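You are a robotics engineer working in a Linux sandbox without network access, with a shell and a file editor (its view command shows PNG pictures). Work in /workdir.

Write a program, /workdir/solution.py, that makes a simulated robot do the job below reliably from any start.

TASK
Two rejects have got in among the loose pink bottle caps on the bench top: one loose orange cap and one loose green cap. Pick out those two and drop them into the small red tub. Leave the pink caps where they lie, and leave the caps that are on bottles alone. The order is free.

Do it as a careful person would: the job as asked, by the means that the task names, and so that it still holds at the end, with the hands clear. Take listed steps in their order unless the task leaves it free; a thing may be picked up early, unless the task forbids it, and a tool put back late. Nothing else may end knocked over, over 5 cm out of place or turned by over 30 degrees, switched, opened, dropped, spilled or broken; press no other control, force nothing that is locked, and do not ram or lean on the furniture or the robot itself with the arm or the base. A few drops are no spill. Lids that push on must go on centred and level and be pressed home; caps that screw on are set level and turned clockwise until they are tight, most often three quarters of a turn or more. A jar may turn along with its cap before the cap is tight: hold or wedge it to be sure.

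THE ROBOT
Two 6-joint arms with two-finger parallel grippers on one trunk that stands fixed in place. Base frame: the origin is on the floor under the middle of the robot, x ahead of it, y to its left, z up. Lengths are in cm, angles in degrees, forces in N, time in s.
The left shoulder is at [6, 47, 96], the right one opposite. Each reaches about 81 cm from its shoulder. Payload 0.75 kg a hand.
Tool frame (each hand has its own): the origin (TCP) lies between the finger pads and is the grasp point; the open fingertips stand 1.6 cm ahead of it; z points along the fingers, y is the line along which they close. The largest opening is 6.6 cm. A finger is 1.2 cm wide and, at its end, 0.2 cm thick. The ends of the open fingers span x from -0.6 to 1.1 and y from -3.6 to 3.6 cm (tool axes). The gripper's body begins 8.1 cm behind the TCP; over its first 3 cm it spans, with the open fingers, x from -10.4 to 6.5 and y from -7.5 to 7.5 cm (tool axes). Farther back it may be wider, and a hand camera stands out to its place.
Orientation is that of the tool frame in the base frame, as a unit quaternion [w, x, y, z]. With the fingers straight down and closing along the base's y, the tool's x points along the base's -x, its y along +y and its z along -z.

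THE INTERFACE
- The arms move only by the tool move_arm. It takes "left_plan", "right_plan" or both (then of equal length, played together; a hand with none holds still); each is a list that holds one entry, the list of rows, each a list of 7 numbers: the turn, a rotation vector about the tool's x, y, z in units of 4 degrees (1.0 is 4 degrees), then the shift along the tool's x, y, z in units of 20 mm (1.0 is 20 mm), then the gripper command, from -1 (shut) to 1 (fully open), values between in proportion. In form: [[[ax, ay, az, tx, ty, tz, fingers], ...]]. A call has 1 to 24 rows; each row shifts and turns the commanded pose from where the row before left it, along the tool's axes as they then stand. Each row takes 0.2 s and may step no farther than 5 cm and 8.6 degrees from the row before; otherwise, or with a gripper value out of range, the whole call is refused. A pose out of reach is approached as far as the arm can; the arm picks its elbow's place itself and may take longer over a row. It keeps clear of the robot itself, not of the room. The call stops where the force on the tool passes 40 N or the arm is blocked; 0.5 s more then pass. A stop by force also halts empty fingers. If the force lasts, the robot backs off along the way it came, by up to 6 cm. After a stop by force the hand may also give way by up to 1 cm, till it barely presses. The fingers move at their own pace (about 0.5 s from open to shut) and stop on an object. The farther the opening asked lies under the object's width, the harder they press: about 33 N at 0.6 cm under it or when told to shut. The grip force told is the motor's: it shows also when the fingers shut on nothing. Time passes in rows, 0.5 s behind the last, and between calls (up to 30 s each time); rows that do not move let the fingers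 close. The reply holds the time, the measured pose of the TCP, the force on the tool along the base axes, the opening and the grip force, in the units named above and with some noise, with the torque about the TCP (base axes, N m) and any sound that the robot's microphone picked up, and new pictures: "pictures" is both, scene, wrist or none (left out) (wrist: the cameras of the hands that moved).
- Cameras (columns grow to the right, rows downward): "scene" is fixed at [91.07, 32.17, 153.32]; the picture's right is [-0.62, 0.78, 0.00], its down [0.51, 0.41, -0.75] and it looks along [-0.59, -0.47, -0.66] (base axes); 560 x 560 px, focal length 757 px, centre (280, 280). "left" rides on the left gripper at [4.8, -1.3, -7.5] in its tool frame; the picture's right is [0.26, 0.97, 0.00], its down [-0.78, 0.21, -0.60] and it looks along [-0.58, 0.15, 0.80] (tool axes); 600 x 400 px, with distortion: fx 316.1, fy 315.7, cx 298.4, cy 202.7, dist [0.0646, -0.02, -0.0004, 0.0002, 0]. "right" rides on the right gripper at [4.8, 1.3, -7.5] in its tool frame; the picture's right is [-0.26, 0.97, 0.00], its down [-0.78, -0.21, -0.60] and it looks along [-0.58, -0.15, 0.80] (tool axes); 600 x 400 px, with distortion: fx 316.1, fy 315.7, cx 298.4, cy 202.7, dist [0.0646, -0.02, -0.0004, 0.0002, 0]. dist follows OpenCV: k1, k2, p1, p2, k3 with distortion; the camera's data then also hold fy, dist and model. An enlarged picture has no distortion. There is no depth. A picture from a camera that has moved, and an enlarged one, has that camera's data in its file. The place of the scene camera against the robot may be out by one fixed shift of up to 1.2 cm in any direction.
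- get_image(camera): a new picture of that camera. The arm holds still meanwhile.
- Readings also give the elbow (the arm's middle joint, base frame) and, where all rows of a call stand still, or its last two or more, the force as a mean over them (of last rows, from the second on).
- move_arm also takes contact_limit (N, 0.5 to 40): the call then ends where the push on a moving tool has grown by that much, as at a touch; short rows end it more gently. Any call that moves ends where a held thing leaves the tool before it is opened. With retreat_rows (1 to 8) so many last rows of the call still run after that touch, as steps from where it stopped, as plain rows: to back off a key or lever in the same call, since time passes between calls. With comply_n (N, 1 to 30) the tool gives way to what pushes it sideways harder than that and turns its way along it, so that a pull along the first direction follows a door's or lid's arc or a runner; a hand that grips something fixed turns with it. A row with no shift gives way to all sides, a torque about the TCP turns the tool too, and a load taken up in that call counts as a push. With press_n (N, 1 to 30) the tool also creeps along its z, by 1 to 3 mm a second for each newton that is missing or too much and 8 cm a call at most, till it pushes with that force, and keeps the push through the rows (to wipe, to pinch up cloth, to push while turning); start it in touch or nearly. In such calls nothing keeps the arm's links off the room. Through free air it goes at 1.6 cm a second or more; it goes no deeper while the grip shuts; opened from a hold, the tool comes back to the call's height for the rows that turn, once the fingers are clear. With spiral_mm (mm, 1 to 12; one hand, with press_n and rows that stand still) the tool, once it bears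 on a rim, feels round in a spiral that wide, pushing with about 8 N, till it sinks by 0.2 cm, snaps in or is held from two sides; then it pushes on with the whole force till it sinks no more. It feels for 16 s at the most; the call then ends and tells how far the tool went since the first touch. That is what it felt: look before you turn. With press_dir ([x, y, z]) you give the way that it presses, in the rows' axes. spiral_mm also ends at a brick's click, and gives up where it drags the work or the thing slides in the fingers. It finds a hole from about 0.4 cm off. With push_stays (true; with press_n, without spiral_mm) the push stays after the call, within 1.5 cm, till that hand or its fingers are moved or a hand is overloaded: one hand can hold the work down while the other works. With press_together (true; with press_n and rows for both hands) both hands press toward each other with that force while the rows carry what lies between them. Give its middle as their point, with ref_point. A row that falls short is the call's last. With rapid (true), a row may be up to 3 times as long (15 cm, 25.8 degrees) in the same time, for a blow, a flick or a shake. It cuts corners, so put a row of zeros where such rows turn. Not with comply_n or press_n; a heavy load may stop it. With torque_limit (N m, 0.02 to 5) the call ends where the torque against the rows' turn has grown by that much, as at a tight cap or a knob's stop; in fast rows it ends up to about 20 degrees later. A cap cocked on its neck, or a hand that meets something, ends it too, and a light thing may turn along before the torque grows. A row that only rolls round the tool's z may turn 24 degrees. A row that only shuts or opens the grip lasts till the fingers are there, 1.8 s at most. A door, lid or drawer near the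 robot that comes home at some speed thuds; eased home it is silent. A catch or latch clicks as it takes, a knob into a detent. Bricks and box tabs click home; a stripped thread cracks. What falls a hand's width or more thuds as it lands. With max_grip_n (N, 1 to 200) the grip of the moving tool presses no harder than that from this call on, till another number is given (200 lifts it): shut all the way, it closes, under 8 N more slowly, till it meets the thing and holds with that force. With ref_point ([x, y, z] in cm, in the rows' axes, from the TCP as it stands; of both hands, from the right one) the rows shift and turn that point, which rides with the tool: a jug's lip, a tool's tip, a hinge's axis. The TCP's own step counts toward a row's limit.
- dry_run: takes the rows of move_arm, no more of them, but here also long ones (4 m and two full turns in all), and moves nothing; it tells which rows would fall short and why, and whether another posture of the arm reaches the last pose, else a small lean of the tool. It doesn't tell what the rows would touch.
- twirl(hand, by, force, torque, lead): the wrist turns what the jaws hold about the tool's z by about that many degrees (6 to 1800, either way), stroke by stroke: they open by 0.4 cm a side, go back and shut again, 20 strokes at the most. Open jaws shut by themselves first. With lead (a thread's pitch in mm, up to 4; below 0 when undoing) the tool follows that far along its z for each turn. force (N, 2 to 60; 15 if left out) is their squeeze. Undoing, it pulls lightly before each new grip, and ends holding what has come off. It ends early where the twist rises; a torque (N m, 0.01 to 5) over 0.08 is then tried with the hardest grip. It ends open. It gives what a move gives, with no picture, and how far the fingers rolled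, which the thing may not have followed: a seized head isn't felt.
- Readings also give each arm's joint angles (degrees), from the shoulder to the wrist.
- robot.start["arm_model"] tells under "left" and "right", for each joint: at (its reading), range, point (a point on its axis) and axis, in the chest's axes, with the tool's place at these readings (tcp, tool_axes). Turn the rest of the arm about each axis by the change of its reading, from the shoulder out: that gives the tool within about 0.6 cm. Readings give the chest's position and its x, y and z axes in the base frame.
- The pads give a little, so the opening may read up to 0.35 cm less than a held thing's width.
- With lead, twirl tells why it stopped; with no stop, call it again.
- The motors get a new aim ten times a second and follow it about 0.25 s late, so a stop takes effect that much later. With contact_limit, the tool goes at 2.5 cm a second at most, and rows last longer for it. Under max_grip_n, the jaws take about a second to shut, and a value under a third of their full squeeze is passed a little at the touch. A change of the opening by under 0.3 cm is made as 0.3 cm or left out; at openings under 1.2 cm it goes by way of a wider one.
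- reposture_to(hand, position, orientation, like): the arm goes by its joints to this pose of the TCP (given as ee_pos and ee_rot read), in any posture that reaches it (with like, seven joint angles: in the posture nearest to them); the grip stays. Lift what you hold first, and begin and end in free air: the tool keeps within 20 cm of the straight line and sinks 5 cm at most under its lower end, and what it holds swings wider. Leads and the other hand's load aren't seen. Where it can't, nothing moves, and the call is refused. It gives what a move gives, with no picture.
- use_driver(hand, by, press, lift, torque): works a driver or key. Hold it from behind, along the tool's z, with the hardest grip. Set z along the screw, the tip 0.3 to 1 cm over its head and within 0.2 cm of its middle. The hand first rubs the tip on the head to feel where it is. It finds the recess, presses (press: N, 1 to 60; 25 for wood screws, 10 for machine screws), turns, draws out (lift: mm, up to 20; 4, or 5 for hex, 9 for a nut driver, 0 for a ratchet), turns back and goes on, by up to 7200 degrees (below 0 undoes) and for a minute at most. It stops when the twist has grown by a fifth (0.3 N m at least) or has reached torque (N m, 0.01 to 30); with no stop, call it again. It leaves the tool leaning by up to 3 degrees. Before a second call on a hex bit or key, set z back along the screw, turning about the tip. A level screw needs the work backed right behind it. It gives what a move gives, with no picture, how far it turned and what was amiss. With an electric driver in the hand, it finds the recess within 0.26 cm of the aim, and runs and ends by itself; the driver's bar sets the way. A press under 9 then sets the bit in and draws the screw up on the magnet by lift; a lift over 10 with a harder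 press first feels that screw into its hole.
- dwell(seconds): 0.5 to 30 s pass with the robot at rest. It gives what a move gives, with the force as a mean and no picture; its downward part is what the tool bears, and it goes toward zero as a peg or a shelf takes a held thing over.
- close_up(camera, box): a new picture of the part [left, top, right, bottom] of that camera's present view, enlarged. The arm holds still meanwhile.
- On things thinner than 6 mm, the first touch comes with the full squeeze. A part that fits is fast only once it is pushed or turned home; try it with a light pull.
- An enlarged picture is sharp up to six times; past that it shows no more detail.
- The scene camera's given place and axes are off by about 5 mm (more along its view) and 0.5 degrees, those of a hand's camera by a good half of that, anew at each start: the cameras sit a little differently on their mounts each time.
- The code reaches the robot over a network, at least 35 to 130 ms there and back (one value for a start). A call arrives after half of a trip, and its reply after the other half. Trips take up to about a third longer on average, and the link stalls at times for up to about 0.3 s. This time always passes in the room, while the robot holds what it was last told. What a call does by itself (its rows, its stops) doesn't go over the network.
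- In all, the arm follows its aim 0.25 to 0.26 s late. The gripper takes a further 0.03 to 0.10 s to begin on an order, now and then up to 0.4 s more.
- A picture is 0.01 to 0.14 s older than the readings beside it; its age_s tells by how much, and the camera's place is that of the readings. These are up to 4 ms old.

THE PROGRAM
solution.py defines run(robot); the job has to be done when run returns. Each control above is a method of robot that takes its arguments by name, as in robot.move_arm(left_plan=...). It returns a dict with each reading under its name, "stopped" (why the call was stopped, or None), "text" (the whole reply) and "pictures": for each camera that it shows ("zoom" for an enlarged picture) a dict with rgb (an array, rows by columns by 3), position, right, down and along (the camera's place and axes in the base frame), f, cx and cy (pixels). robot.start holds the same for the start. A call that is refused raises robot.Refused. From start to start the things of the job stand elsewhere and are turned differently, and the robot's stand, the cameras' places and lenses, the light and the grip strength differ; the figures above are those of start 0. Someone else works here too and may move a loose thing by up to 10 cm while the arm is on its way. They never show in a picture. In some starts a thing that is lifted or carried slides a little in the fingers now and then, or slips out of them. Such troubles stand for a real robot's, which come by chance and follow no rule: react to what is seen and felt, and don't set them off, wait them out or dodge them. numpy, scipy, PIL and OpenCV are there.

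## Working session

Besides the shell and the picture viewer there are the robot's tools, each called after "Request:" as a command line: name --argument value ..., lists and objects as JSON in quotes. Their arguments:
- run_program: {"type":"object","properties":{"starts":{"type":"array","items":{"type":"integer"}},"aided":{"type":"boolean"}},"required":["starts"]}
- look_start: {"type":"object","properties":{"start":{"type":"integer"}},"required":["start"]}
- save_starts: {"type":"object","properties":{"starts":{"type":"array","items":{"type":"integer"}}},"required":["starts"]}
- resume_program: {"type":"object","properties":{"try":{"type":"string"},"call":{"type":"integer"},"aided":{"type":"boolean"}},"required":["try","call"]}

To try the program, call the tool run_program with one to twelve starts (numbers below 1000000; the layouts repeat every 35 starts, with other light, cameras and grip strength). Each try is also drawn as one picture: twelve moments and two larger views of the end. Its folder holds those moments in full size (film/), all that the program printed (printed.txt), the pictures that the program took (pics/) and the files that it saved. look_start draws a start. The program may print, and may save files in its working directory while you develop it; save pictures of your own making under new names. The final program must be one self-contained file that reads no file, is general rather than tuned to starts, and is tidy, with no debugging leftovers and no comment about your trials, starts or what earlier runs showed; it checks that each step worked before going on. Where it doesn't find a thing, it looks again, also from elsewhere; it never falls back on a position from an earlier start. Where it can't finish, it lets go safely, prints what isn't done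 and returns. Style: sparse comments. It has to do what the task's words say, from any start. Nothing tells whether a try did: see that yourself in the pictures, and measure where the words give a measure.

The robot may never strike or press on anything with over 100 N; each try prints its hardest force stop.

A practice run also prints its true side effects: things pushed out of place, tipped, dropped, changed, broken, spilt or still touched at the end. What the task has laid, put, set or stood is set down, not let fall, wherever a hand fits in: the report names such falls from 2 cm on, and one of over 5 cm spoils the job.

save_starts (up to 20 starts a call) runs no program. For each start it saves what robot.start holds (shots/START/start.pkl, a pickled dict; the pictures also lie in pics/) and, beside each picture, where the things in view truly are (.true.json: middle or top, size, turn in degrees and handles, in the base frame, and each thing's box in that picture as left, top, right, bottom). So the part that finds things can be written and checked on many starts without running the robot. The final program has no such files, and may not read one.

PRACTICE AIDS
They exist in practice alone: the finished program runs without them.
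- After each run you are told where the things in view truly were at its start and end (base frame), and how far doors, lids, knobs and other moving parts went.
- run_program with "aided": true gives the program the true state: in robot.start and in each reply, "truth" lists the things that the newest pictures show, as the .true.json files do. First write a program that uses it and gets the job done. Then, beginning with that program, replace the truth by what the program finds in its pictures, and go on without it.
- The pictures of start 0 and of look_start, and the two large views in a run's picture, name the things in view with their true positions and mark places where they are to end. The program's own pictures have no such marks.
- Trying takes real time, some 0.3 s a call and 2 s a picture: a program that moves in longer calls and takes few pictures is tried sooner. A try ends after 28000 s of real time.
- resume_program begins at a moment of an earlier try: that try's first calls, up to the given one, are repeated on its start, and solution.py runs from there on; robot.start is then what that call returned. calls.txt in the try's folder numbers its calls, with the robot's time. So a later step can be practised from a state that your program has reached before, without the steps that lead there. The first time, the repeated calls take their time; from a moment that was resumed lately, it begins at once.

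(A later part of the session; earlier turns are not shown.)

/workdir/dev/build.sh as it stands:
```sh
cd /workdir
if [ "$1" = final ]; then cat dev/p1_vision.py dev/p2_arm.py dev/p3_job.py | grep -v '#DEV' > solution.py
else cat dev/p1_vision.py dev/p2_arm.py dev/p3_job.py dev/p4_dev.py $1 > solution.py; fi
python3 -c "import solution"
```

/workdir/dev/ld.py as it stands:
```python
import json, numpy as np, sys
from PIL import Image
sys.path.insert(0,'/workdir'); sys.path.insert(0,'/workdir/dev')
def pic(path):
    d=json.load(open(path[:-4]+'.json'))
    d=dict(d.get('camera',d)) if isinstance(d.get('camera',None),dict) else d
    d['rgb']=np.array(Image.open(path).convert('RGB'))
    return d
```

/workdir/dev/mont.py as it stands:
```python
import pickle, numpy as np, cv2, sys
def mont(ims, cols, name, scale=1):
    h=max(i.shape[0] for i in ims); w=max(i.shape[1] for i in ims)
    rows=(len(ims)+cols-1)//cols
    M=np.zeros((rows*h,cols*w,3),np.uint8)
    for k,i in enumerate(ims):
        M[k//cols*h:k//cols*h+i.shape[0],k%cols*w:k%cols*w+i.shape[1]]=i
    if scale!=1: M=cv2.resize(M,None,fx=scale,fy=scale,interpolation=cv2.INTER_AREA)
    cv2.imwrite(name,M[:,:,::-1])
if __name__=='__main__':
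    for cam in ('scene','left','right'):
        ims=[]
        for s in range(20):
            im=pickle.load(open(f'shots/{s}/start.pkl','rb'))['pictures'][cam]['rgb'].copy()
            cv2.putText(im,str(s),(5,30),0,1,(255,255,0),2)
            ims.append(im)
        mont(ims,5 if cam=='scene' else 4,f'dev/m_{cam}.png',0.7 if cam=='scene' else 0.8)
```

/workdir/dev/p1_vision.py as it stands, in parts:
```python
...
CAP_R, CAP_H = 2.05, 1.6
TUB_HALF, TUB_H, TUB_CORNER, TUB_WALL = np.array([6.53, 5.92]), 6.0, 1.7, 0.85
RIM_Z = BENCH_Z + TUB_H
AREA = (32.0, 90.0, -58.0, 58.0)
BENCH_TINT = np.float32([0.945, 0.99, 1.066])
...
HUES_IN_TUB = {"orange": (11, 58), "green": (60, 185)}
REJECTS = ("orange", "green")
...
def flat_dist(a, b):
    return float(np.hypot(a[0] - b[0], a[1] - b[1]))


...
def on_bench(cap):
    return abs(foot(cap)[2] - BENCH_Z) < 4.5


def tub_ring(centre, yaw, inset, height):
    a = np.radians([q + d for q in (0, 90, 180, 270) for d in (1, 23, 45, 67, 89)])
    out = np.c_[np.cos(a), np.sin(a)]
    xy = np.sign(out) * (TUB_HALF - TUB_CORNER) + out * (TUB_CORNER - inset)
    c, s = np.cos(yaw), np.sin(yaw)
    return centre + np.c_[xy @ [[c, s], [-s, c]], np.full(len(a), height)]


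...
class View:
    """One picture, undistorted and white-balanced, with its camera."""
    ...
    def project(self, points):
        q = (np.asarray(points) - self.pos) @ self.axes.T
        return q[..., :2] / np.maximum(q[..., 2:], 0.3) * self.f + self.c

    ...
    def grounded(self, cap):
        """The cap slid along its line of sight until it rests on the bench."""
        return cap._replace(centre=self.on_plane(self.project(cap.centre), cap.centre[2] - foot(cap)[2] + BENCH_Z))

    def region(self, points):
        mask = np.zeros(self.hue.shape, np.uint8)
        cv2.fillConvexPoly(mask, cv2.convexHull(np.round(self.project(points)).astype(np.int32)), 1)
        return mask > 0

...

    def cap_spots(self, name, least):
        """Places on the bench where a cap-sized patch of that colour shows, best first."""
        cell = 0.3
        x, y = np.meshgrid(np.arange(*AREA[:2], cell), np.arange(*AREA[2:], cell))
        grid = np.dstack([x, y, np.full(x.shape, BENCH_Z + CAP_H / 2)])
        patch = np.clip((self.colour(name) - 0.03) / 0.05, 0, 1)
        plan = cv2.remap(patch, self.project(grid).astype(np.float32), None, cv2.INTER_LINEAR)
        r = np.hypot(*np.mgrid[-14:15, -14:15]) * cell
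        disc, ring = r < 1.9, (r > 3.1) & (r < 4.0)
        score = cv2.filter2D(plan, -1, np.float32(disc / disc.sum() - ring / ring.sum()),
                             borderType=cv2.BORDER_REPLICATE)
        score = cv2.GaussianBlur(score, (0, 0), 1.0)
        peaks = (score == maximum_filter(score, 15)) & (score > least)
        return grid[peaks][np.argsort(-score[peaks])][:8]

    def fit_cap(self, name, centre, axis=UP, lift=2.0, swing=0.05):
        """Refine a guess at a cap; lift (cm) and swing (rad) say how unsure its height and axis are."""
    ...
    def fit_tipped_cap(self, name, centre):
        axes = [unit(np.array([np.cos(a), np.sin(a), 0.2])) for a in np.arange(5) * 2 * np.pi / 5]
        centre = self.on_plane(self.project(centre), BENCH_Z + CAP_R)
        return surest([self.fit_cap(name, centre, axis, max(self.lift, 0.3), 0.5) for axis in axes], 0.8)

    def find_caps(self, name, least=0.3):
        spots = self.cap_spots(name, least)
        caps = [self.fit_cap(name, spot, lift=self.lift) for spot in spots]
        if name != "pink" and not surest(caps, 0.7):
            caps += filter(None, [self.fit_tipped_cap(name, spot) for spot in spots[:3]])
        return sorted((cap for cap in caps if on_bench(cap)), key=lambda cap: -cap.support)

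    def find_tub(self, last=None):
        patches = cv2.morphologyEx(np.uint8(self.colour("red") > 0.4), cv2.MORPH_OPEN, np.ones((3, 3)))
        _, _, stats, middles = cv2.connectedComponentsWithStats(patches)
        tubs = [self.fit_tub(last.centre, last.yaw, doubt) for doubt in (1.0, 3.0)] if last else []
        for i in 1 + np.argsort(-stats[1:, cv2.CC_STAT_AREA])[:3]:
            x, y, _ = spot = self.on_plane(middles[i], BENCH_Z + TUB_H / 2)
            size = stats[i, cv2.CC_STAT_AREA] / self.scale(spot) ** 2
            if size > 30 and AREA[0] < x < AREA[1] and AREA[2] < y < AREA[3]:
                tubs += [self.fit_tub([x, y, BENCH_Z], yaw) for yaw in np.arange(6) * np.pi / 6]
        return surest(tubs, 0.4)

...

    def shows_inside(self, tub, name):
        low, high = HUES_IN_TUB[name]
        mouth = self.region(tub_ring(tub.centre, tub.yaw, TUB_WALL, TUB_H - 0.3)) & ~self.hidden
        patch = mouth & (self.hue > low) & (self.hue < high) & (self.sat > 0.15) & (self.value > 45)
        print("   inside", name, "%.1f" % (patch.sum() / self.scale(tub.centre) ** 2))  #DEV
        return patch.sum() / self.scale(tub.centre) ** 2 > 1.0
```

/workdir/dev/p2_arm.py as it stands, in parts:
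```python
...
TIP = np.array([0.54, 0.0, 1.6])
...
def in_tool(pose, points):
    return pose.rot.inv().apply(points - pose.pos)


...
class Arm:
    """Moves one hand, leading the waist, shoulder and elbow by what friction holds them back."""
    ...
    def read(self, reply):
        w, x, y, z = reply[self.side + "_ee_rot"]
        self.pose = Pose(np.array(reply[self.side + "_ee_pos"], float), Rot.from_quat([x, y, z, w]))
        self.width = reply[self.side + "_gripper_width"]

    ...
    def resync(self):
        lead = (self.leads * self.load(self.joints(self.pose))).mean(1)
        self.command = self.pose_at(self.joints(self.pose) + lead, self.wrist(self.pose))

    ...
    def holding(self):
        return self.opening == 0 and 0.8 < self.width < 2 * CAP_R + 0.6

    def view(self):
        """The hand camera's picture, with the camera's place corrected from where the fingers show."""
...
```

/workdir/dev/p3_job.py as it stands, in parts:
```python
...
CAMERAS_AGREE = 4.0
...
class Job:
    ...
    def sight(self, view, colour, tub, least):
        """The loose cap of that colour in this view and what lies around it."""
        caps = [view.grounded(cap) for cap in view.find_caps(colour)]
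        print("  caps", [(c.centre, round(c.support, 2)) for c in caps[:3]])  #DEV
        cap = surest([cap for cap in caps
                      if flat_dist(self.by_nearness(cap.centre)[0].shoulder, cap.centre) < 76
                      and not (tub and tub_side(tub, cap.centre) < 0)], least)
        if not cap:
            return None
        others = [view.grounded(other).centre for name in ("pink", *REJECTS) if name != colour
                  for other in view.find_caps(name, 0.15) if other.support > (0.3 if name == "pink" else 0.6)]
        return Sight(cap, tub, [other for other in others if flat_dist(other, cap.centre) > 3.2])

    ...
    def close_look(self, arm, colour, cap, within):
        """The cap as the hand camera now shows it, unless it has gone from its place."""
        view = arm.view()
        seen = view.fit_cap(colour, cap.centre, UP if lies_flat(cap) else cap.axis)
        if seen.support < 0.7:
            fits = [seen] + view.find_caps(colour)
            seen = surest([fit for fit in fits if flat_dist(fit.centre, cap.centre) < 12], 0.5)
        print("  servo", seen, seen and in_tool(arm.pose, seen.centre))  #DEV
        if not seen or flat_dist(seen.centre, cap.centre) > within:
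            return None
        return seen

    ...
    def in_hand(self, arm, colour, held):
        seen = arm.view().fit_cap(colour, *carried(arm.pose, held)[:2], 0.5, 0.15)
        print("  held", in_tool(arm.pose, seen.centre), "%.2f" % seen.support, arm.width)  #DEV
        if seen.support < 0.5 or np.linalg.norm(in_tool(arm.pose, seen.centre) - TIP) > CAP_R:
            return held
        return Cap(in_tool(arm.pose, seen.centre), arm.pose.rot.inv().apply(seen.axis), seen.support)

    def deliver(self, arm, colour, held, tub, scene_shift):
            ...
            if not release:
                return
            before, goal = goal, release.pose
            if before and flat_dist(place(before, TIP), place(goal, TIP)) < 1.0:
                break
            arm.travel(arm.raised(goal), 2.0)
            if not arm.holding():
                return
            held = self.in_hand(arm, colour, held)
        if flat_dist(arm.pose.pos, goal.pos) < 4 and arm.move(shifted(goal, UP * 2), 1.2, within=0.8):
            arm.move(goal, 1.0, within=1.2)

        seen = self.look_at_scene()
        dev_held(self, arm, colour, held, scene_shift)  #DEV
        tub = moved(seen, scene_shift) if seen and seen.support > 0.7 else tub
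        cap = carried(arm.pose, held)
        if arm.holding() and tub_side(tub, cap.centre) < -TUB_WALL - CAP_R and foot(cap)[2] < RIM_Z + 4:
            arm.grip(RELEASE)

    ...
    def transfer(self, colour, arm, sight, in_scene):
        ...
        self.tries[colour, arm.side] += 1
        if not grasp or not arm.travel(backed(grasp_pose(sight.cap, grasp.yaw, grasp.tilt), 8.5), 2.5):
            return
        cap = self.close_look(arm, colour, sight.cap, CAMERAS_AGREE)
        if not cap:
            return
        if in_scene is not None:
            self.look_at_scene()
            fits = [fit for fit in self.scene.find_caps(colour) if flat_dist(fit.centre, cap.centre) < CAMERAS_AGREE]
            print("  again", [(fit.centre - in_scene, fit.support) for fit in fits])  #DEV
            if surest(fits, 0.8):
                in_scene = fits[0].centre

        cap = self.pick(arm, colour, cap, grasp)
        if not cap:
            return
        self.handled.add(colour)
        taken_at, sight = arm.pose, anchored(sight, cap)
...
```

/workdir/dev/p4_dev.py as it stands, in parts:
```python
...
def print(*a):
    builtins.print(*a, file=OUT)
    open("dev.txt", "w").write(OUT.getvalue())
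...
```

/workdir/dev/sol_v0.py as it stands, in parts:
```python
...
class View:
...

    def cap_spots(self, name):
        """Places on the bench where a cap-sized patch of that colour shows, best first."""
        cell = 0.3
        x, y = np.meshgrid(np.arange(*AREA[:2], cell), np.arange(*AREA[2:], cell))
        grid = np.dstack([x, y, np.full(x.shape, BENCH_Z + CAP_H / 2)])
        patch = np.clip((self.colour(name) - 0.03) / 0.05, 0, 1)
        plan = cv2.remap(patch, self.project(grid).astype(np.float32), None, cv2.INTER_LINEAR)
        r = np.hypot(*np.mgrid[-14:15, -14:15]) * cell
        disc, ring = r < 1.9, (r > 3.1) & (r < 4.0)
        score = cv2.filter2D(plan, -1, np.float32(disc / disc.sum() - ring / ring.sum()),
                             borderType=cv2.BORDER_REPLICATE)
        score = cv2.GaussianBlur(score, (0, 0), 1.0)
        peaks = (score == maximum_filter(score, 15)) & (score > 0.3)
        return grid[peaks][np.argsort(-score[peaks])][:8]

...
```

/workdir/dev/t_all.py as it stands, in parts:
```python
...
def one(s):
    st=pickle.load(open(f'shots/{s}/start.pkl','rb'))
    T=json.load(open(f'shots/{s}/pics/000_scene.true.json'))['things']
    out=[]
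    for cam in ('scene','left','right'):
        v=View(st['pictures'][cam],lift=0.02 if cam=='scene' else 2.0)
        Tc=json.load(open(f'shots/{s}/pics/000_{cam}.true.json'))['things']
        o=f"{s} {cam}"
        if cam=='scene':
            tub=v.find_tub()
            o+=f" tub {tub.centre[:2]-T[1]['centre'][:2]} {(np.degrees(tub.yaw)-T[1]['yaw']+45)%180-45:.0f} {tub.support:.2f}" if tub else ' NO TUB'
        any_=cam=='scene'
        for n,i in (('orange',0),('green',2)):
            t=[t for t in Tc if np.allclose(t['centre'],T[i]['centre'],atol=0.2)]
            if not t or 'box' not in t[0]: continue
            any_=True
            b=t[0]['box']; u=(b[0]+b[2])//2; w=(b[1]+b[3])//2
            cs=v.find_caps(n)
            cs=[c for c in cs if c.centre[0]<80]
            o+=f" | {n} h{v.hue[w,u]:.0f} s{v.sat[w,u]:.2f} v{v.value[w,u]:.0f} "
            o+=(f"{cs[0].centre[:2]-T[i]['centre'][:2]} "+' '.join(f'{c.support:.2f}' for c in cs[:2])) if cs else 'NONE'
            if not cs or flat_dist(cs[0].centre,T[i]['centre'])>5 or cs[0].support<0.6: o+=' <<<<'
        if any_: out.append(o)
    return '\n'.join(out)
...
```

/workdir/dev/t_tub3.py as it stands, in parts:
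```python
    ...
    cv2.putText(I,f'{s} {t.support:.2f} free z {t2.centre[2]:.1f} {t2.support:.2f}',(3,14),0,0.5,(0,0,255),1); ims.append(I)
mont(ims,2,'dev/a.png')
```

```bash
cd /workdir && for s in 7 37 41 50 17; do echo == $s; dev/lg 010_start$s 250 | grep -E "held|HELD|rel check" | sed -E 's/at \[.*c2-pred/c2/; s/true-arm.*rel/rel/' | cut -c1-150; done; cat runs/010*/dev.txt | grep mount | awk '{print $NF}' | sort -n | head -5 | tr '\n' ' '
```

```text
== 7
 rel check [-0.52 1.47 0.02] 0.84
 held [ 0.47 -0.04 0.98] 0.85 3.98
 HELD left c2 [ 0.24 0.04 -0. ] sup 0.48 relerr [ 0.09 -0.24 -0.14]
 held [ 0.41 -0. 1.13] 0.64 3.98
 HELD left c2 [ 0.2 0.04 -0. ] sup 0.51 relerr [-0.11 -0.33 -0.08]
 HELD left c2 [0. 0. 0.] sup 0.00 relerr [-0.09 -0.27 -0.23]
 rel check [-1.87 -1.15 -0.02] 0.73
 rel check [-2.08 -2.22 0.03] 0.65
 held [ 0.45 -0.04 1.18] 0.94 4.0
 HELD right c2 [0.23 0.17 0. ] sup 0.58 relerr [-0.06 -0.19 -0.13]
 held [-0.86 -0.37 2.38] 0.65 4.0
 HELD right c2 [0. 0. 0.] sup 0.00 relerr [-1.76 -0.81 -0.65]
 held [-0.92 -0.33 2.33] 0.81 4.0
 HELD right c2 [-0.83 -0.06 0. ] sup 0.77 relerr [-1.54 -1.2 -0.72]
 HELD right c2 [-0.47 -0.61 -0. ] sup 0.34 relerr [-0.73 -1.19 -0.8 ]
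== 37
 held [0.64 0.04 1.26] 1.00 3.98
 HELD left c2 [ 0.28 0.18 -0. ] sup 0.99 relerr [-0.27 0.11 -0.35]
 held [0.67 0.02 1.34] 0.92 3.98
 HELD left c2 [-0.33 0.25 -0. ] sup 0.73 relerr [-0.59 0.1 -0.38]
 HELD left c2 [-0.69 -0.27 -0. ] sup 0.34 relerr [-0.76 -0.06 -0.34]
 held [ 0.72 -0.08 0.92] 0.93 4.01
 HELD right c2 [ 0.22 0.2 -0. ] sup 1.00 relerr [-0.02 -0.12 -0.31]
 held [ 0.76 -0.07 0.9 ] 1.00 4.01
 HELD right c2 [-0.1 0.06 0. ] sup 0.43 relerr [ 0.03 0.04 -0.29]
 HELD right c2 [-0.26 0.03 -0. ] sup 0.42 relerr [ 0.06 -0.02 -0.26]
== 41
 rel check [-1.25 2.08 0.09] 0.70
 held [ 2.13 -0.46 0.02] 0.30 4.01
 HELD left c2 [0. 0. 0.] sup 0.00 relerr [ 0.39 0.03 -0.18]
 held [ 0.55 -0.06 1.79] 0.93 4.01
 HELD left c2 [-0.83 -0.91 0. ] sup 0.45 relerr [-0.69 -0.43 0.97]
 HELD left c2 [0. 0. 0.] sup 0.00 relerr [-0.95 -0.83 1.41]
 rel check [ 0.9 -0.69 -0.04] 0.80
 held [ 0.53 -0.03 1.23] 0.71 3.99
 HELD right c2 [ 0.4 -0.14 -0. ] sup 0.33 relerr [-0.4 -0.37 -0.2 ]
 held [ 0.47 -0. 1.17] 0.92 3.99
 HELD right c2 [ 0.17 -1.01 -0. ] sup 0.92 relerr [-0.01 -0.91 0.11]
 held [ 0.51 -0.02 1.15] 0.96 3.99
 HELD right c2 [-0.02 0.06 -0. ] sup 0.96 relerr [-0.25 0.09 0.2 ]
 HELD right c2 [ 0.15 -0.15 -0. ] sup 0.77 relerr [-0.05 -0.07 0.16]
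== 50
 rel check [ 0.39 0.92 -0.06] 0.77
 held [ 0.6 -0.01 1.08] 0.75 4.01
 HELD left c2 [ 0.09 -0.35 -0. ] sup 1.00 relerr [-0.44 -0.07 -0.3 ]
 held [0.55 0.05 1.24] 0.71 4.01
 HELD left c2 [0.26 0.46 0. ] sup 0.68 relerr [ 0.01 0.61 -0.09]
 HELD left c2 [0.34 0.61 0. ] sup 0.00 relerr [ 0.18 0.73 -0.18]
 rel check [-1.33 -1.67 -0.1 ] 0.95
 held [ 0.61 -0.03 1.14] 0.68 3.98
 HELD right c2 [0.2 0.06 0. ] sup 0.78 relerr [-0. -0.13 0.02]
 held [-0.51 -0.24 2.28] 0.83 3.98
 HELD right c2 [-0.97 -0.43 -0. ] sup 0.36 relerr [-1.41 -0.8 -0.53]
 held [-0.04 -0.33 1.86] 0.68 3.98
 HELD right c2 [-0.42 0.19 -0. ] sup 0.36 relerr [-0.96 -0.39 -0.35]
 HELD right c2 [-0.91 0.34 -0. ] sup 0.62 relerr [-1.09 -0.25 -0.38]
== 17
 rel check [ 0.44 -0.27 -0.05] 0.78
 held [ 0.73 -0.01 1.18] 0.47 4.0
 HELD left c2 [-0.03 -0.18 0. ] sup 0.61 relerr [-0.27 -0.17 -0.04]
 held [ 0.61 -0.03 1.43] 1.00 4.0
 HELD left c2 [ 0.16 0.9 -0. ] sup 0.73 relerr [-0.39 0.66 -0.53]
 HELD left c2 [ 0.33 0.37 -0. ] sup 0.30 relerr [-0.37 0.75 -0.65]
 held [ 0.34 -0.06 1.39] 0.98 4.0
 HELD right c2 [0.38 0.04 0. ] sup 0.76 relerr [-0.16 -0.31 -0.43]
 held [ 0.35 -0.05 1.42] 0.96 4.0
 HELD right c2 [-1.08 -0.56 0. ] sup 0.31 relerr [-0.28 -0.19 -0.18]
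 HELD right c2 [-0.36 -0.22 -0. ] sup 0.45 relerr [-0.27 -0.17 0.01]
0.50 0.51 0.59 0.66 0.68 
```

```bash
cd /workdir && python3 - <<'E'
p='dev/p3_job.py'; s=open(p).read()
s=s.replace('''                return
            held = self.in_hand(arm, colour, held)
        if flat_dist''','''                return
        if flat_dist''')
s=s.replace("if seen.support < 0.5 or np.linalg.norm(in_tool(arm.pose, seen.centre) - TIP) > CAP_R:","if seen.support < 0.7 or np.linalg.norm(in_tool(arm.pose, seen.centre) - TIP) > CAP_R:")
s=s.replace("caps = [view.grounded(cap) for cap in view.find_caps(colour)]","caps = [view.grounded(cap) for cap in view.find_caps(colour, least)]")
s=s.replace("for other in view.find_caps(name, 0.15) if other.support > (0.3 if name == \"pink\" else 0.6)]","for other in view.find_caps(name, 0.3 if name == \"pink\" else 0.6)]")
s=s.replace("fits = [seen] + view.find_caps(colour)","fits = [seen] + view.find_caps(colour, 0.5)")
s=s.replace('''            fits = [fit for fit in self.scene.find_caps(colour) if flat_dist(fit.centre, cap.centre) < CAMERAS_AGREE]
''','''            fits = [fit for fit in self.scene.find_caps(colour, 0.3)
                    if flat_dist(fit.centre, cap.centre) < CAMERAS_AGREE]
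''')
open(p,'w').write(s)
p='dev/p1_vision.py'; s=open(p).read()
a=s.index("    def find_caps"); b=s.index("    def find_tub")
s=s[:a]+'''    def find_caps(self, name, least):
        """Loose caps of that colour, surest first; only if none lies flat, those on their side."""
        def sure(caps):
            return sorted((cap for cap in caps if cap and cap.support > least and on_bench(cap)),
                          key=lambda cap: -cap.support)

        spots = self.cap_spots(name)
        return (sure(self.fit_cap(name, spot, lift=self.lift) for spot in spots)
                or sure(self.fit_tipped_cap(name, spot) for spot in spots[:3] if name in REJECTS))

'''+s[b:]
s=s.replace("def cap_spots(self, name, least):","def cap_spots(self, name):").replace("(score > least)","(score > 0.2)")
s=s.replace("AREA = (32.0, 90.0, -58.0, 58.0)","AREA = (36.0, 80.0, -58.0, 58.0)")
open(p,'w').write(s)
E
sed -i 's/v.find_caps(n)/v.find_caps(n,0.3)/' dev/t_all.py
sh dev/sum_all
cat > dev/x_drop.py <<'E'
_send = Arm.send
DROPS = {"n": 0, "left": 0, "right": 0}
def send(self, commands, **o):
    if self.holding() and len(commands) > 5 and not o:
        DROPS["n"] += 1
        rng = np.random.default_rng(int(abs(self.pose.pos[0]) * 1000))
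        if DROPS[self.side] < 1 and (DROPS["n"] % 2 == 0 or rng.random() < 0.3):
            DROPS[self.side] += 1; DROPS["n"] = 0
            k = int(rng.integers(2, max(3, len(commands) - 3)))
            _send(self, commands[:k]); self.opening = 5.0
            _send(self, commands[k:k + 2]); self.opening = 0
            _send(self, [self.command] * 6)
            print("DROP %s at %s" % (self.side, self.pose.pos))
            self.resync()
            return False
    return _send(self, commands, **o)
Arm.send = send
E
sh dev/build.sh dev/x_drop.py
```

```text
2 right | orange h27 s0.34 v232 [-25.3 -30.5] 0.44 0.39 <<<< | green h151 s0.62 v208 [-0.7 -0.7] 1.00 0.35
7 right | orange h340 s0.08 v173 [-8.6 -8.8] 0.44 0.44 <<<< | green h151 s0.48 v213 [-1.   0.9] 1.00 0.39
18 left | orange h28 s0.51 v253 [0.9 0.4] 1.00 0.50 | green h162 s0.25 v48 [-9.6 -0.7] 0.46 0.38 <<<<
19 right | orange h14 s0.55 v162 [ -6.2 -13.2] 0.33 <<<< | green h151 s0.61 v232 [ 0.8 -1. ] 1.00 0.44
35 scene tub [-0.7  0.9] -1 1.00 | orange h18 s0.55 v221 [-0.5  1. ] 0.97 | green h148 s0.65 v154 [-0.6  1.1] 0.55 0.40 <<<<
37 right | orange h28 s0.39 v228 [-25.4 -30.4] 0.46 0.36 <<<< | green h152 s0.63 v194 [-1.4 -0.7] 1.00 0.54
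53 right | orange h26 s0.22 v254 [-13.3   2.7] 0.47 0.46 <<<< | green h151 s0.58 v225 [ 0.8 -0.1] 1.00 0.39
54 right | orange h22 s0.41 v244 [2.  0.5] 0.58 0.47 <<<< | green h149 s0.62 v192 [ 0.2 -1.1] 1.00 0.39
72 right | orange h27 s0.32 v251 [-16.2 -33.5] 0.54 0.50 <<<< | green h152 s0.60 v250 [-0.3 -1.2] 1.00 0.50
80 scene tub [2. 0.] 1 1.00 | orange h36 s0.32 v248 [ 2.2 -0. ] 0.94 | green h170 s0.16 v248 [2.2 0.4] 0.44 0.36 <<<<
80 left | orange h18 s0.42 v243 [ 0.2 -2.2] 0.90 0.47 | green h147 s0.57 v179 [-8.6 46.4] 0.31 <<<<
80 right | orange h327 s0.07 v58 [-15.5 -22.1] 0.46 0.30 <<<< | green h180 s0.12 v246 [-0.6  1.3] 1.00 0.56
88 right | orange h18 s0.20 v157 [-11.7   2.8] 0.39 0.32 <<<< | green h152 s0.61 v213 [ 0.9 -0.6] 1.00 0.35
89 right | orange h24 s0.54 v250 [ -9.  -29.2] 0.51 0.47 <<<< | green h149 s0.63 v209 [ 0.2 -1.2] 1.00 0.46
0.87 0.87 0.91 0.92 0.93 0.97 0.97 0.97 0.98 0.98 0.99 0.99 
14 15 17 18 19 20 21 22 23 24 25 26 27 28 29 30 31 32 33 34 35 36 38 40 45 327 340 
146 147 148 149 150 151 152 153 154 156 157 158 160 161 162 166 170 174 180 
```

Request:
run_program --starts '[4,5,9,11,12,14,15,19]' --aided true

```text
start 4: the program ran to its end; ended at 148 s after 101 calls; force stops 0; side effects: none; picture: runs/011_start4/film.png
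truly, at the start (base frame, cm): spare cap middle [46.9, 14.1, 88.8], turned -119.0 degrees; cup middle [58.1, -3.4, 91.0], turned -10.0 degrees; spare cap middle [55.2, -14.5, 88.8], turned -67.0 degrees; spare cap middle [51.0, -23.0, 88.8], turned -90.0 degrees; spare cap middle [62.0, -17.0, 88.8], turned -90.0 degrees
truly, at the end (base frame, cm): spare cap middle [61.3, -6.8, 89.2], turned -73.0 degrees; cup middle [58.1, -3.4, 91.0], turned -10.0 degrees; spare cap middle [59.9, -1.0, 89.2], turned -64.0 degrees; spare cap middle [51.0, 23.0, 88.8], turned -90.0 degrees; spare cap middle [51.0, -23.0, 88.8], turned -90.0 degrees; spare cap middle [61.0, 25.0, 88.8], turned -90.0 degrees; spare cap middle [62.0, -17.0, 88.8], turned -90.0 degrees; spare cap middle [61.0, 14.0, 88.8], turned -90.0 degrees
grasps 4 looks 4 Fmax 27 ["NOTE 29.0 ['heard: thud']"] ['DROP left at [ 51.74   5.7  100.22]', 'DROP right at [ 55.17 -15.47  99.58]']

start 5: the program ran to its end; ended at 158 s after 106 calls; force stops 0; side effects: none; picture: runs/011_start5/film.png
truly, at the start (base frame, cm): spare cap middle [53.5, 15.2, 88.8], turned -93.0 degrees; cup middle [58.4, 2.2, 91.0], turned -6.0 degrees; spare cap middle [47.3, -13.1, 88.8], turned 20.0 degrees; spare cap middle [51.0, -23.0, 88.8], turned -90.0 degrees; spare cap middle [51.0, 23.0, 88.8], turned -90.0 degrees; spare cap middle [62.0, -17.0, 88.8], turned -90.0 degrees; spare cap middle [61.0, 14.0, 88.8], turned -90.0 degrees; spare cap middle [61.0, 25.0, 88.8], turned -90.0 degrees
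truly, at the end (base frame, cm): spare cap middle [60.6, 0.6, 89.2], turned 120.0 degrees; cup middle [58.4, 2.2, 91.0], turned -6.0 degrees; spare cap middle [58.2, 1.9, 90.1], turned -7.0 degrees; spare cap middle [51.0, 23.0, 88.8], turned -90.0 degrees; spare cap middle [51.0, -23.0, 88.8], turned -90.0 degrees; spare cap middle [61.1, 26.2, 88.8], turned -91.0 degrees; spare cap middle [62.0, -17.0, 88.8], turned -90.0 degrees; spare cap middle [61.0, 14.0, 88.8], turned -90.0 degrees
grasps 4 looks 4 Fmax 26 ["NOTE 30.4 ['heard: thud']"] ['DROP left at [ 56.82   6.28 100.24]', 'DROP right at [ 47.51 -13.34  95.62]']

start 9: the program ran to its end; ended at 177 s after 115 calls; force stops 0; side effects: none; picture: runs/011_start9/film.png
truly, at the start (base frame, cm): spare cap middle [49.2, 20.5, 88.8], turned -39.0 degrees; cup middle [60.3, -1.6, 91.0], turned 35.0 degrees; spare cap middle [49.9, -16.3, 88.8], turned -162.0 degrees; spare cap middle [56.0, 23.0, 88.8], turned -90.0 degrees; spare cap middle [56.0, -23.0, 88.8], turned -90.0 degrees; spare cap middle [66.0, 14.0, 88.8], turned -90.0 degrees; spare cap middle [66.0, 25.0, 88.8], turned -90.0 degrees
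truly, at the end (base frame, cm): spare cap middle [61.6, -3.2, 89.2], turned -143.0 degrees; cup middle [60.3, -1.6, 91.0], turned 35.0 degrees; spare cap middle [60.7, -0.8, 90.2], turned 171.0 degrees; spare cap middle [56.0, 23.0, 88.8], turned -90.0 degrees; spare cap middle [66.0, 25.0, 88.8], turned -90.0 degrees
grasps 5 looks 5 Fmax 24 ["NOTE 125.6 ['heard: thud']"] ['DROP left at [ 58.21   1.61 100.32]', 'DROP right at [ 56.76  -6.39 100.01]']

start 11: the program ran to its end; ended at 167 s after 114 calls; force stops 0; side effects: none; picture: runs/011_start11/film.png
truly, at the start (base frame, cm): spare cap middle [58.1, 14.4, 88.8], turned 179.0 degrees; cup middle [61.3, 1.4, 91.0], turned 55.0 degrees; spare cap middle [50.1, -22.5, 88.8], turned 104.0 degrees; spare cap middle [56.0, -23.0, 88.8], turned -90.0 degrees
truly, at the end (base frame, cm): spare cap middle [61.0, -0.1, 89.2], turned 31.0 degrees; cup middle [61.3, 1.4, 91.0], turned 56.0 degrees; spare cap middle [61.0, -0.1, 91.2], turned 66.0 degrees; spare cap middle [56.0, -23.0, 88.8], turned -90.0 degrees; spare cap middle [56.0, 23.0, 88.8], turned -90.0 degrees; spare cap middle [66.0, 25.0, 88.8], turned -90.0 degrees
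grasps 5 looks 5 Fmax 28 ["NOTE 116.9 ['heard: thud']"] ['DROP left at [61.69  9.98 99.8 ]', 'DROP right at [ 55.23 -11.07 100.36]']

start 12: the program ran to its end; ended at 219 s after 132 calls; force stops 0; side effects: spare cap on the floor; picture: runs/011_start12/film.png
truly, at the start (base frame, cm): spare cap middle [46.2, 12.0, 88.8], turned 90.0 degrees; cup middle [59.5, 1.5, 91.0], turned -178.0 degrees; spare cap middle [56.0, -11.1, 88.8], turned 19.0 degrees; spare cap middle [51.0, -23.0, 88.8], turned -90.0 degrees; spare cap middle [51.0, 23.0, 88.8], turned -90.0 degrees; spare cap middle [62.0, -17.0, 88.8], turned -90.0 degrees; spare cap middle [61.0, 14.0, 88.8], turned -90.0 degrees
truly, at the end (base frame, cm): 
grasps 4 looks 22 Fmax 34 ["NOTE 31.8 ['heard: thud']", "NOTE 35.1 ['heard: thud, thud']", "NOTE 137.2 ['heard: thud']"] ['DROP left at [ 54.31   6.57 100.43]', 'DROP right at [56.89 -4.38 98.93]']

start 14: the program ran to its end; ended at 177 s after 113 calls; force stops 0; side effects: none; picture: runs/011_start14/film.png
truly, at the start (base frame, cm): spare cap middle [45.9, 4.0, 88.8], turned 115.0 degrees; cup middle [50.8, -7.6, 91.0], turned 104.0 degrees; spare cap middle [63.2, -14.1, 88.8], turned 66.0 degrees; spare cap middle [51.0, 13.0, 88.8], turned -90.0 degrees; spare cap middle [51.0, -33.0, 88.8], turned -90.0 degrees; spare cap middle [61.0, 4.0, 88.8], turned -90.0 degrees; spare cap middle [61.0, 15.0, 88.8], turned -90.0 degrees; spare cap middle [62.0, -27.0, 88.8], turned -90.0 degrees
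truly, at the end (base frame, cm): spare cap middle [51.7, -9.5, 89.2], turned -159.0 degrees; cup middle [50.8, -7.6, 91.0], turned 104.0 degrees; spare cap middle [50.6, -7.3, 90.2], turned 6.0 degrees; spare cap middle [51.0, -33.0, 88.8], turned -90.0 degrees; spare cap middle [51.0, 13.0, 88.8], turned -90.0 degrees; spare cap middle [62.0, -27.0, 88.8], turned -90.0 degrees
grasps 5 looks 5 Fmax 33 [] ['DROP left at [ 51.68  -4.02 100.17]', 'DROP right at [ 61.83 -15.07  97.78]']

start 15: the program ran to its end; ended at 115 s after 78 calls; force stops 0; side effects: none; picture: runs/011_start15/film.png
truly, at the start (base frame, cm): spare cap middle [51.7, 6.0, 88.8], turned 132.0 degrees; cup middle [62.2, -6.5, 91.0], turned 38.0 degrees; spare cap middle [49.8, -14.8, 88.8], turned 111.0 degrees; spare cap middle [56.0, 18.0, 88.8], turned -90.0 degrees; spare cap middle [56.0, -28.0, 88.8], turned -90.0 degrees
truly, at the end (base frame, cm): spare cap middle [62.0, -5.6, 89.2], turned 30.0 degrees; cup middle [62.2, -6.5, 91.0], turned 38.0 degrees; spare cap middle [63.7, -4.7, 90.3], turned 118.0 degrees; spare cap middle [56.0, -28.0, 88.8], turned -90.0 degrees; spare cap middle [56.0, 18.0, 88.8], turned -90.0 degrees
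grasps 3 looks 3 Fmax 27 ["NOTE 30.6 ['heard: thud']"] ['DROP right at [ 57.72  -3.71 101.06]', 'DROP left at [59.12 -4.6  99.89]']

start 19: the program ran to its end; ended at 168 s after 112 calls; force stops 0; side effects: none; picture: runs/011_start19/film.png
truly, at the start (base frame, cm): spare cap middle [45.2, 7.2, 88.8], turned -17.0 degrees; cup middle [53.6, -9.2, 91.0], turned 149.0 degrees; spare cap middle [55.3, -27.4, 88.8], turned -5.0 degrees; spare cap middle [51.0, 13.0, 88.8], turned -90.0 degrees; spare cap middle [51.0, -33.0, 88.8], turned -90.0 degrees; spare cap middle [61.0, 4.0, 88.8], turned -90.0 degrees; spare cap middle [62.0, -27.0, 88.8], turned -90.0 degrees; spare cap middle [61.0, 15.0, 88.8], turned -90.0 degrees
truly, at the end (base frame, cm): spare cap middle [55.2, -10.5, 89.2], turned 19.0 degrees; cup middle [53.6, -9.2, 91.0], turned 149.0 degrees; spare cap middle [52.6, -7.1, 90.4], turned 69.0 degrees; spare cap middle [51.0, -33.0, 88.8], turned -90.0 degrees; spare cap middle [51.0, 13.0, 88.8], turned -90.0 degrees; spare cap middle [62.0, -27.0, 88.8], turned -90.0 degrees; spare cap middle [61.0, 15.0, 88.8], turned -90.0 degrees
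grasps 5 looks 5 Fmax 25 ["NOTE 51.5 ['heard: thud']"] ['DROP left at [ 52.71  -3.78 100.74]', 'DROP right at [ 55.13 -27.39  99.19]']
```

```bash
cd /workdir && dev/lg 011_start12 150 | grep -v -E "^ (move|mount|release|option)" | sed -n '12,140p'
```

```text
 servo ([46.28, 12.77, 88.01]) ([ 0.01, -0.01, 1. ]), 0.94) [ 0.48 -0.04 3.57]
 servo ([46.38, 12.68, 87.96]) ([-0.03, 0. , 1. ]), 0.86) [ 0.44 -0.01 1.34]
 miss [-0.12 0.11 0.01]
 width 3.98
 held [ 0.67 -0.02 1.02] 0.51 3.98
 scene tub ([60.19, 1.76, 88. ]), yaw=3.18, 1.0)
 HELD left at [46.64 12.61 99.5 ] shift [-0.75 0.65 -0.9 ] c2-pred [ 0.05 -0.17 -0. ] sup 0.96 true-arm [-0.14 -0.71 0.9 ] relerr [-0.2 0.2 0. ]
 NOTE 31.8 ['heard: thud']
 NOTE 35.1 ['heard: thud, thud']
DROP left at [ 54.31 6.57 100.43]
ATTEMPT orange
 scene tub ([60.22, 1.73, 88. ]), yaw=3.18, 0.98)
 caps []
 inside orange 0.0
 overview left [60.22 1.73 88. ] ([57.98, 4.22, 88. ]), yaw=3.19, 0.90)
 caps []
 inside orange 0.0
 overview right [60.22 1.73 88. ] ([60.33, 0.49, 88. ]), yaw=3.14, 1.0)
 caps []
 inside orange 0.0
 overview left [45.24 14.14 88.88] ([57.23, 4.9 , 88. ]), yaw=3.20, 0.86)
 caps []
 inside orange 0.0
 overview left [49.53 4.34 88. ] ([58.02, 4.13, 88. ]), yaw=3.19, 0.85)
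 caps []
 inside orange 0.0
 scene tub ([60.21, 1.73, 88. ]), yaw=3.18, 0.98)
 caps []
 inside orange 0.0
 overview left [60.21 1.73 88. ] ([57.96, 4.18, 88. ]), yaw=3.19, 0.88)
 caps []
 inside orange 0.0
 overview right [60.21 1.73 88. ] ([60.36, 0.52, 88. ]), yaw=3.14, 1.0)
 caps []
 inside orange 0.0
 overview left [45.24 14.14 88.88] ([57.19, 4.95, 88. ]), yaw=0.05, 0.88)
 caps []
 inside orange 0.0
 overview left [49.52 4.34 88. ] ([58.03, 4.12, 88. ]), yaw=3.19, 0.83)
 caps []
 inside orange 0.0
 overview left [ 56. -14. 88.] ([58.15, 3.92, 88. ]), yaw=3.19, 0.86)
 caps []
 inside orange 0.0
 overview left [56. 4. 88.] ([57.96, 4.15, 88. ]), yaw=0.05, 0.9)
 caps []
 inside orange 0.0
 overview left [56. 20. 88.] None
 caps []
 overview left [56. 36. 88.] None
 caps []
 overview right [56. 14. 88.] ([60.45, 0.37, 88. ]), yaw=3.14, 1.0)
 caps []
 inside orange 0.0
 overview right [56. -4. 88.] ([60.31, 0.52, 88. ]), yaw=3.13, 1.0)
 caps []
 inside orange 0.0
 overview right [ 56. -20. 88.] ([61.02, 1.09, 88. ]), yaw=1.57, 0.46)
 caps []
 inside orange 0.0
 overview right [ 56. -36. 88.] None
 caps []
ATTEMPT green
 scene tub ([60.21, 1.73, 88. ]), yaw=3.18, 1.0)
 caps [(([ 57.15, -10.78, 88.9 ]), 1.0)]
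 overview right [ 57.15 -10.78 88.9 ] ([60.39, 0.54, 88. ]), yaw=3.13, 0.94)
 caps [(([ 56.18, -11.99, 88.85]), 1.0)]
 rel check [-1.15 -0.02 -0.05] 0.95
 grasp Grasp(cost=0.02, yaw=44.89, tilt=25, clearance=1.86) turn 10.0
 servo ([ 55.91, -11.13, 88.5 ]) ([ 0. , -0.01, 1. ]), 1.0) [ 0.5 0.97 10.36]
 scene tub ([60.21, 1.73, 88. ]), yaw=3.18, 0.98)
 again [(([-0.08, -0.01, -0.11]), 1.0)]
 servo ([ 55.85, -11.07, 88.53]) ([0.02, 0.01, 1. ]), 0.94) [0.76 0.01 5.7 ]
 servo ([ 55.77, -11.08, 88.54]) ([0.02, 0.01, 1. ]), 0.97) [0.66 0.04 3.42]
 servo ([ 55.8 , -11.07, 88.64]) ([0.01, 0.01, 1. ]), 0.93) [ 0.39 -0.01 1.22]
 miss [-0.11 -0.1 -0.12]
 width 3.98
 held [ 0.36 -0.04 1.32] 0.85 3.98
 scene tub ([60.22, 1.72, 88. ]), yaw=0.04, 0.95)
 HELD right at [ 55.91 -10.87 99.38] shift [-1.27 -0.29 -0.2 ] c2-pred [-0.2 -0.09 0. ] sup 0.60 true-arm [ 0.09 -0.03 0.22] relerr [-0.46 -0.1 0.03]
 NOTE 137.2 ['heard: thud']
DROP right at [56.89 -4.38 98.93]
ATTEMPT green
 scene tub ([60.21, 1.75, 88. ]), yaw=0.04, 0.98)
 caps []
 inside green 0.0
 overview left [60.21 1.75 88. ] ([57.93, 4.24, 88. ]), yaw=0.05, 0.90)
 caps []
 inside green 0.0
 overview right [60.21 1.75 88. ] ([60.37, 0.49, 88. ]), yaw=0.00, 1.0)
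 caps [(([69.43, -7.76, 89.08]), 0.9)]
 inside green 0.0
 grasp None turn None
ATTEMPT green
 scene tub ([60.22, 1.74, 88. ]), yaw=0.04, 0.97)
 caps []
 inside green 0.0
 overview left [60.22 1.74 88. ] ([57.98, 4.16, 88. ]), yaw=0.05, 0.88)
 caps []
 inside green 0.0
 overview right [60.22 1.74 88. ] ([60.35, 0.47, 88. ]), yaw=0.00, 1.0)
 caps [(([69.37, -7.78, 89.09]), 0.88)]
 inside green 0.0
 grasp Grasp(cost=89.73, yaw=31.74, tilt=45, clearance=-1.87) turn 0.0
 servo ([68.5 , -5.9 , 89.24]) ([-0.17, 0.02, 0.99]), 0.94) [ 1.56 2.3 10.08]
 scene tub ([60.21, 1.75, 88. ]), yaw=0.04, 0.98)
 again []
 servo ([68.91, -5.88, 88.99]) ([-0.25, -0.03, 0.97]), 0.95) [ 1.6 -0.43 6.22]
 servo ([68.7 , -6.02, 89.08]) ([-0.25, -0.02, 0.97]), 0.93) [ 0.72 -0.11 2.94]
 NOTE 188.0 ['right hand out of reach, approached as far as the arm can: row 3 (row 3: joint 2 at its end (1 is at the shoulder); short by 0.6 cm and 
 servo ([68.25, -6.14, 88.92]) ([-0.34, -0.02, 0.94]), 0.70) [0.38 0.12 0.89]
 miss [-0.3 -0.17 -0.35]
 width 3.94
 held [-0.05 -0.05 1.74] 0.94 3.94
 scene tub ([60.15, 2.79, 88. ]), yaw=0.13, 1.0)
 HELD right at [ 65.58 -7.69 100.43] shift [-0.54 0.5 -0.2 ] c2-pred [ 0.33 0.54 -0. ] sup 1.00 true-arm [ 0.02 -0.31 0.27] relerr [0.13 0.47 0.07]
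 scene tub ([60.14, 2.75, 88. ]), yaw=0.12, 0.81)
 HELD right at [58.83 2.27 99.71] shift [-0.54 0.5 -0.2 ] c2-pred [ 0.61 0.2 -0. ] sup 0.64 true-arm [-0.03 -0.47 0.19] relerr [ 0.08 0.28 -0.01]
 scene tub ([60.16, 2.75, 88. ]), yaw=0.12, 0.9)
 HELD right at [58.57 2.35 95.48] shift [-0.54 0.5 -0.2 ] c2-pred [ 0.36 0.51 -0. ] sup 0.36 true-arm [ 0.13 -0.55 0.22] relerr [0.25 0.19 0.02]
ATTEMPT green
 scene tub ([60.15, 2.79, 88. ]), yaw=0.12, 1.0)
 caps [(([59.15, 3.47, 88.83]), 0.58)]
 inside green 11.4
ATTEMPT orange
 scene tub ([60.15, 2.79, 88. ]), yaw=0.12, 1.0)
 caps []
 inside orange 1.7
ATTEMPT green
```

View /workdir/runs/011_start12/film.png

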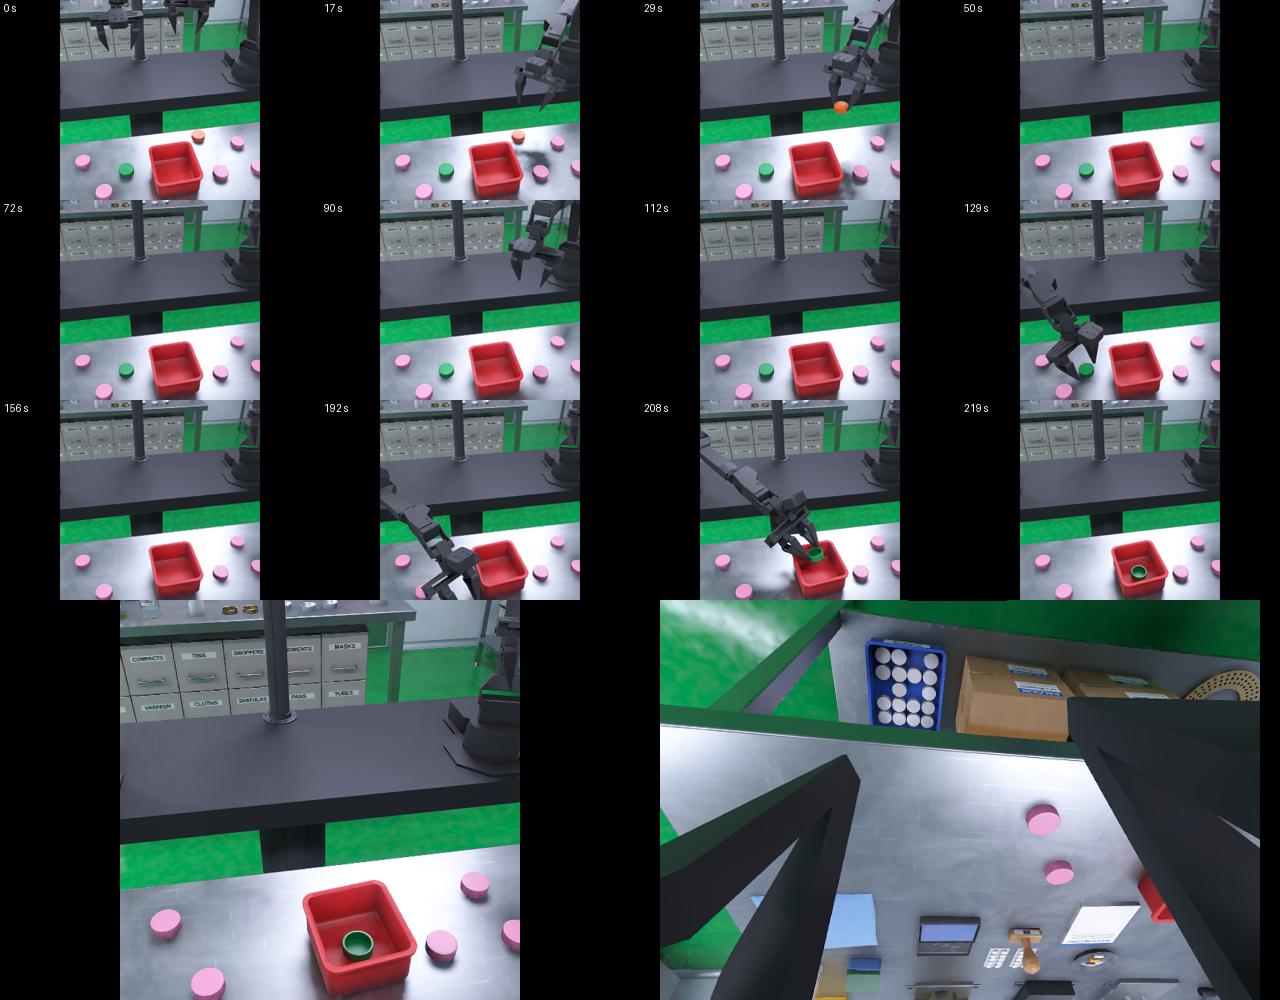

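```bash
cd /workdir && python3 - <<'E'
p='dev/p1_vision.py'; s=open(p).read()
a=s.index("    def shows_inside")
s=s[:a]+'''    def shows_inside(self, tub, name):
        """Whether that colour shows in the tub's mouth. The fringe where green meets red is not orange."""
        scale = self.scale(tub.centre)
        mouth = self.region(tub_ring(tub.centre, tub.yaw, TUB_WALL, TUB_H - 0.3)) & ~self.hidden
        mouth &= (self.sat > 0.15) & (self.value > 45)
        patches = {colour: np.uint8(mouth & (self.hue > low) & (self.hue < high))
                   for colour, (low, high) in HUES_IN_TUB.items()}
        patches["orange"] &= cv2.distanceTransform(1 - patches["green"], cv2.DIST_L2, 3) > 0.6 * scale
        patches["orange"] &= self.value > 80
        area = cv2.morphologyEx(patches[name], cv2.MORPH_OPEN, np.ones((3, 3))).sum() / scale ** 2
        print("   inside", name, "%.1f" % area)  #DEV
        return area > 1.0
'''
open(p,'w').write(s)
E
cat > dev/t_inside.py <<'E'
import sys,glob; sys.path.insert(0,'/workdir/dev')
from ld import *
import p1_vision as V, builtins
from p1_vision import *
from mont import mont
ims=[]
for r in sorted(glob.glob(sys.argv[1])):
    f=sorted(glob.glob(r+'/pics/*scene.png'))[-1]
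    P=pic(f); v=View(P); t=v.find_tub(); o=[]
    V.print=lambda *a:o.append(a[-1])
    v.shows_inside(t,'orange'); v.shows_inside(t,'green')
    u,w=v.project(t.centre+[0,0,4]).astype(int); k=int(v.scale(t.centre)*8)
    I=cv2.resize(cv2.copyMakeBorder(P['rgb'],200,200,200,200,0)[w+200-k:w+200+k,u+200-k:u+200+k],(200,200))
    cv2.putText(I,r[5:].replace('_start',':')+' '+' '.join(o),(3,14),0,0.5,(0,0,255),2); ims.append(I)
mont(ims,8,'dev/a.png')
E
python3 dev/t_inside.py 'runs/0[01][0169]*'
```

```text
(no output)
```

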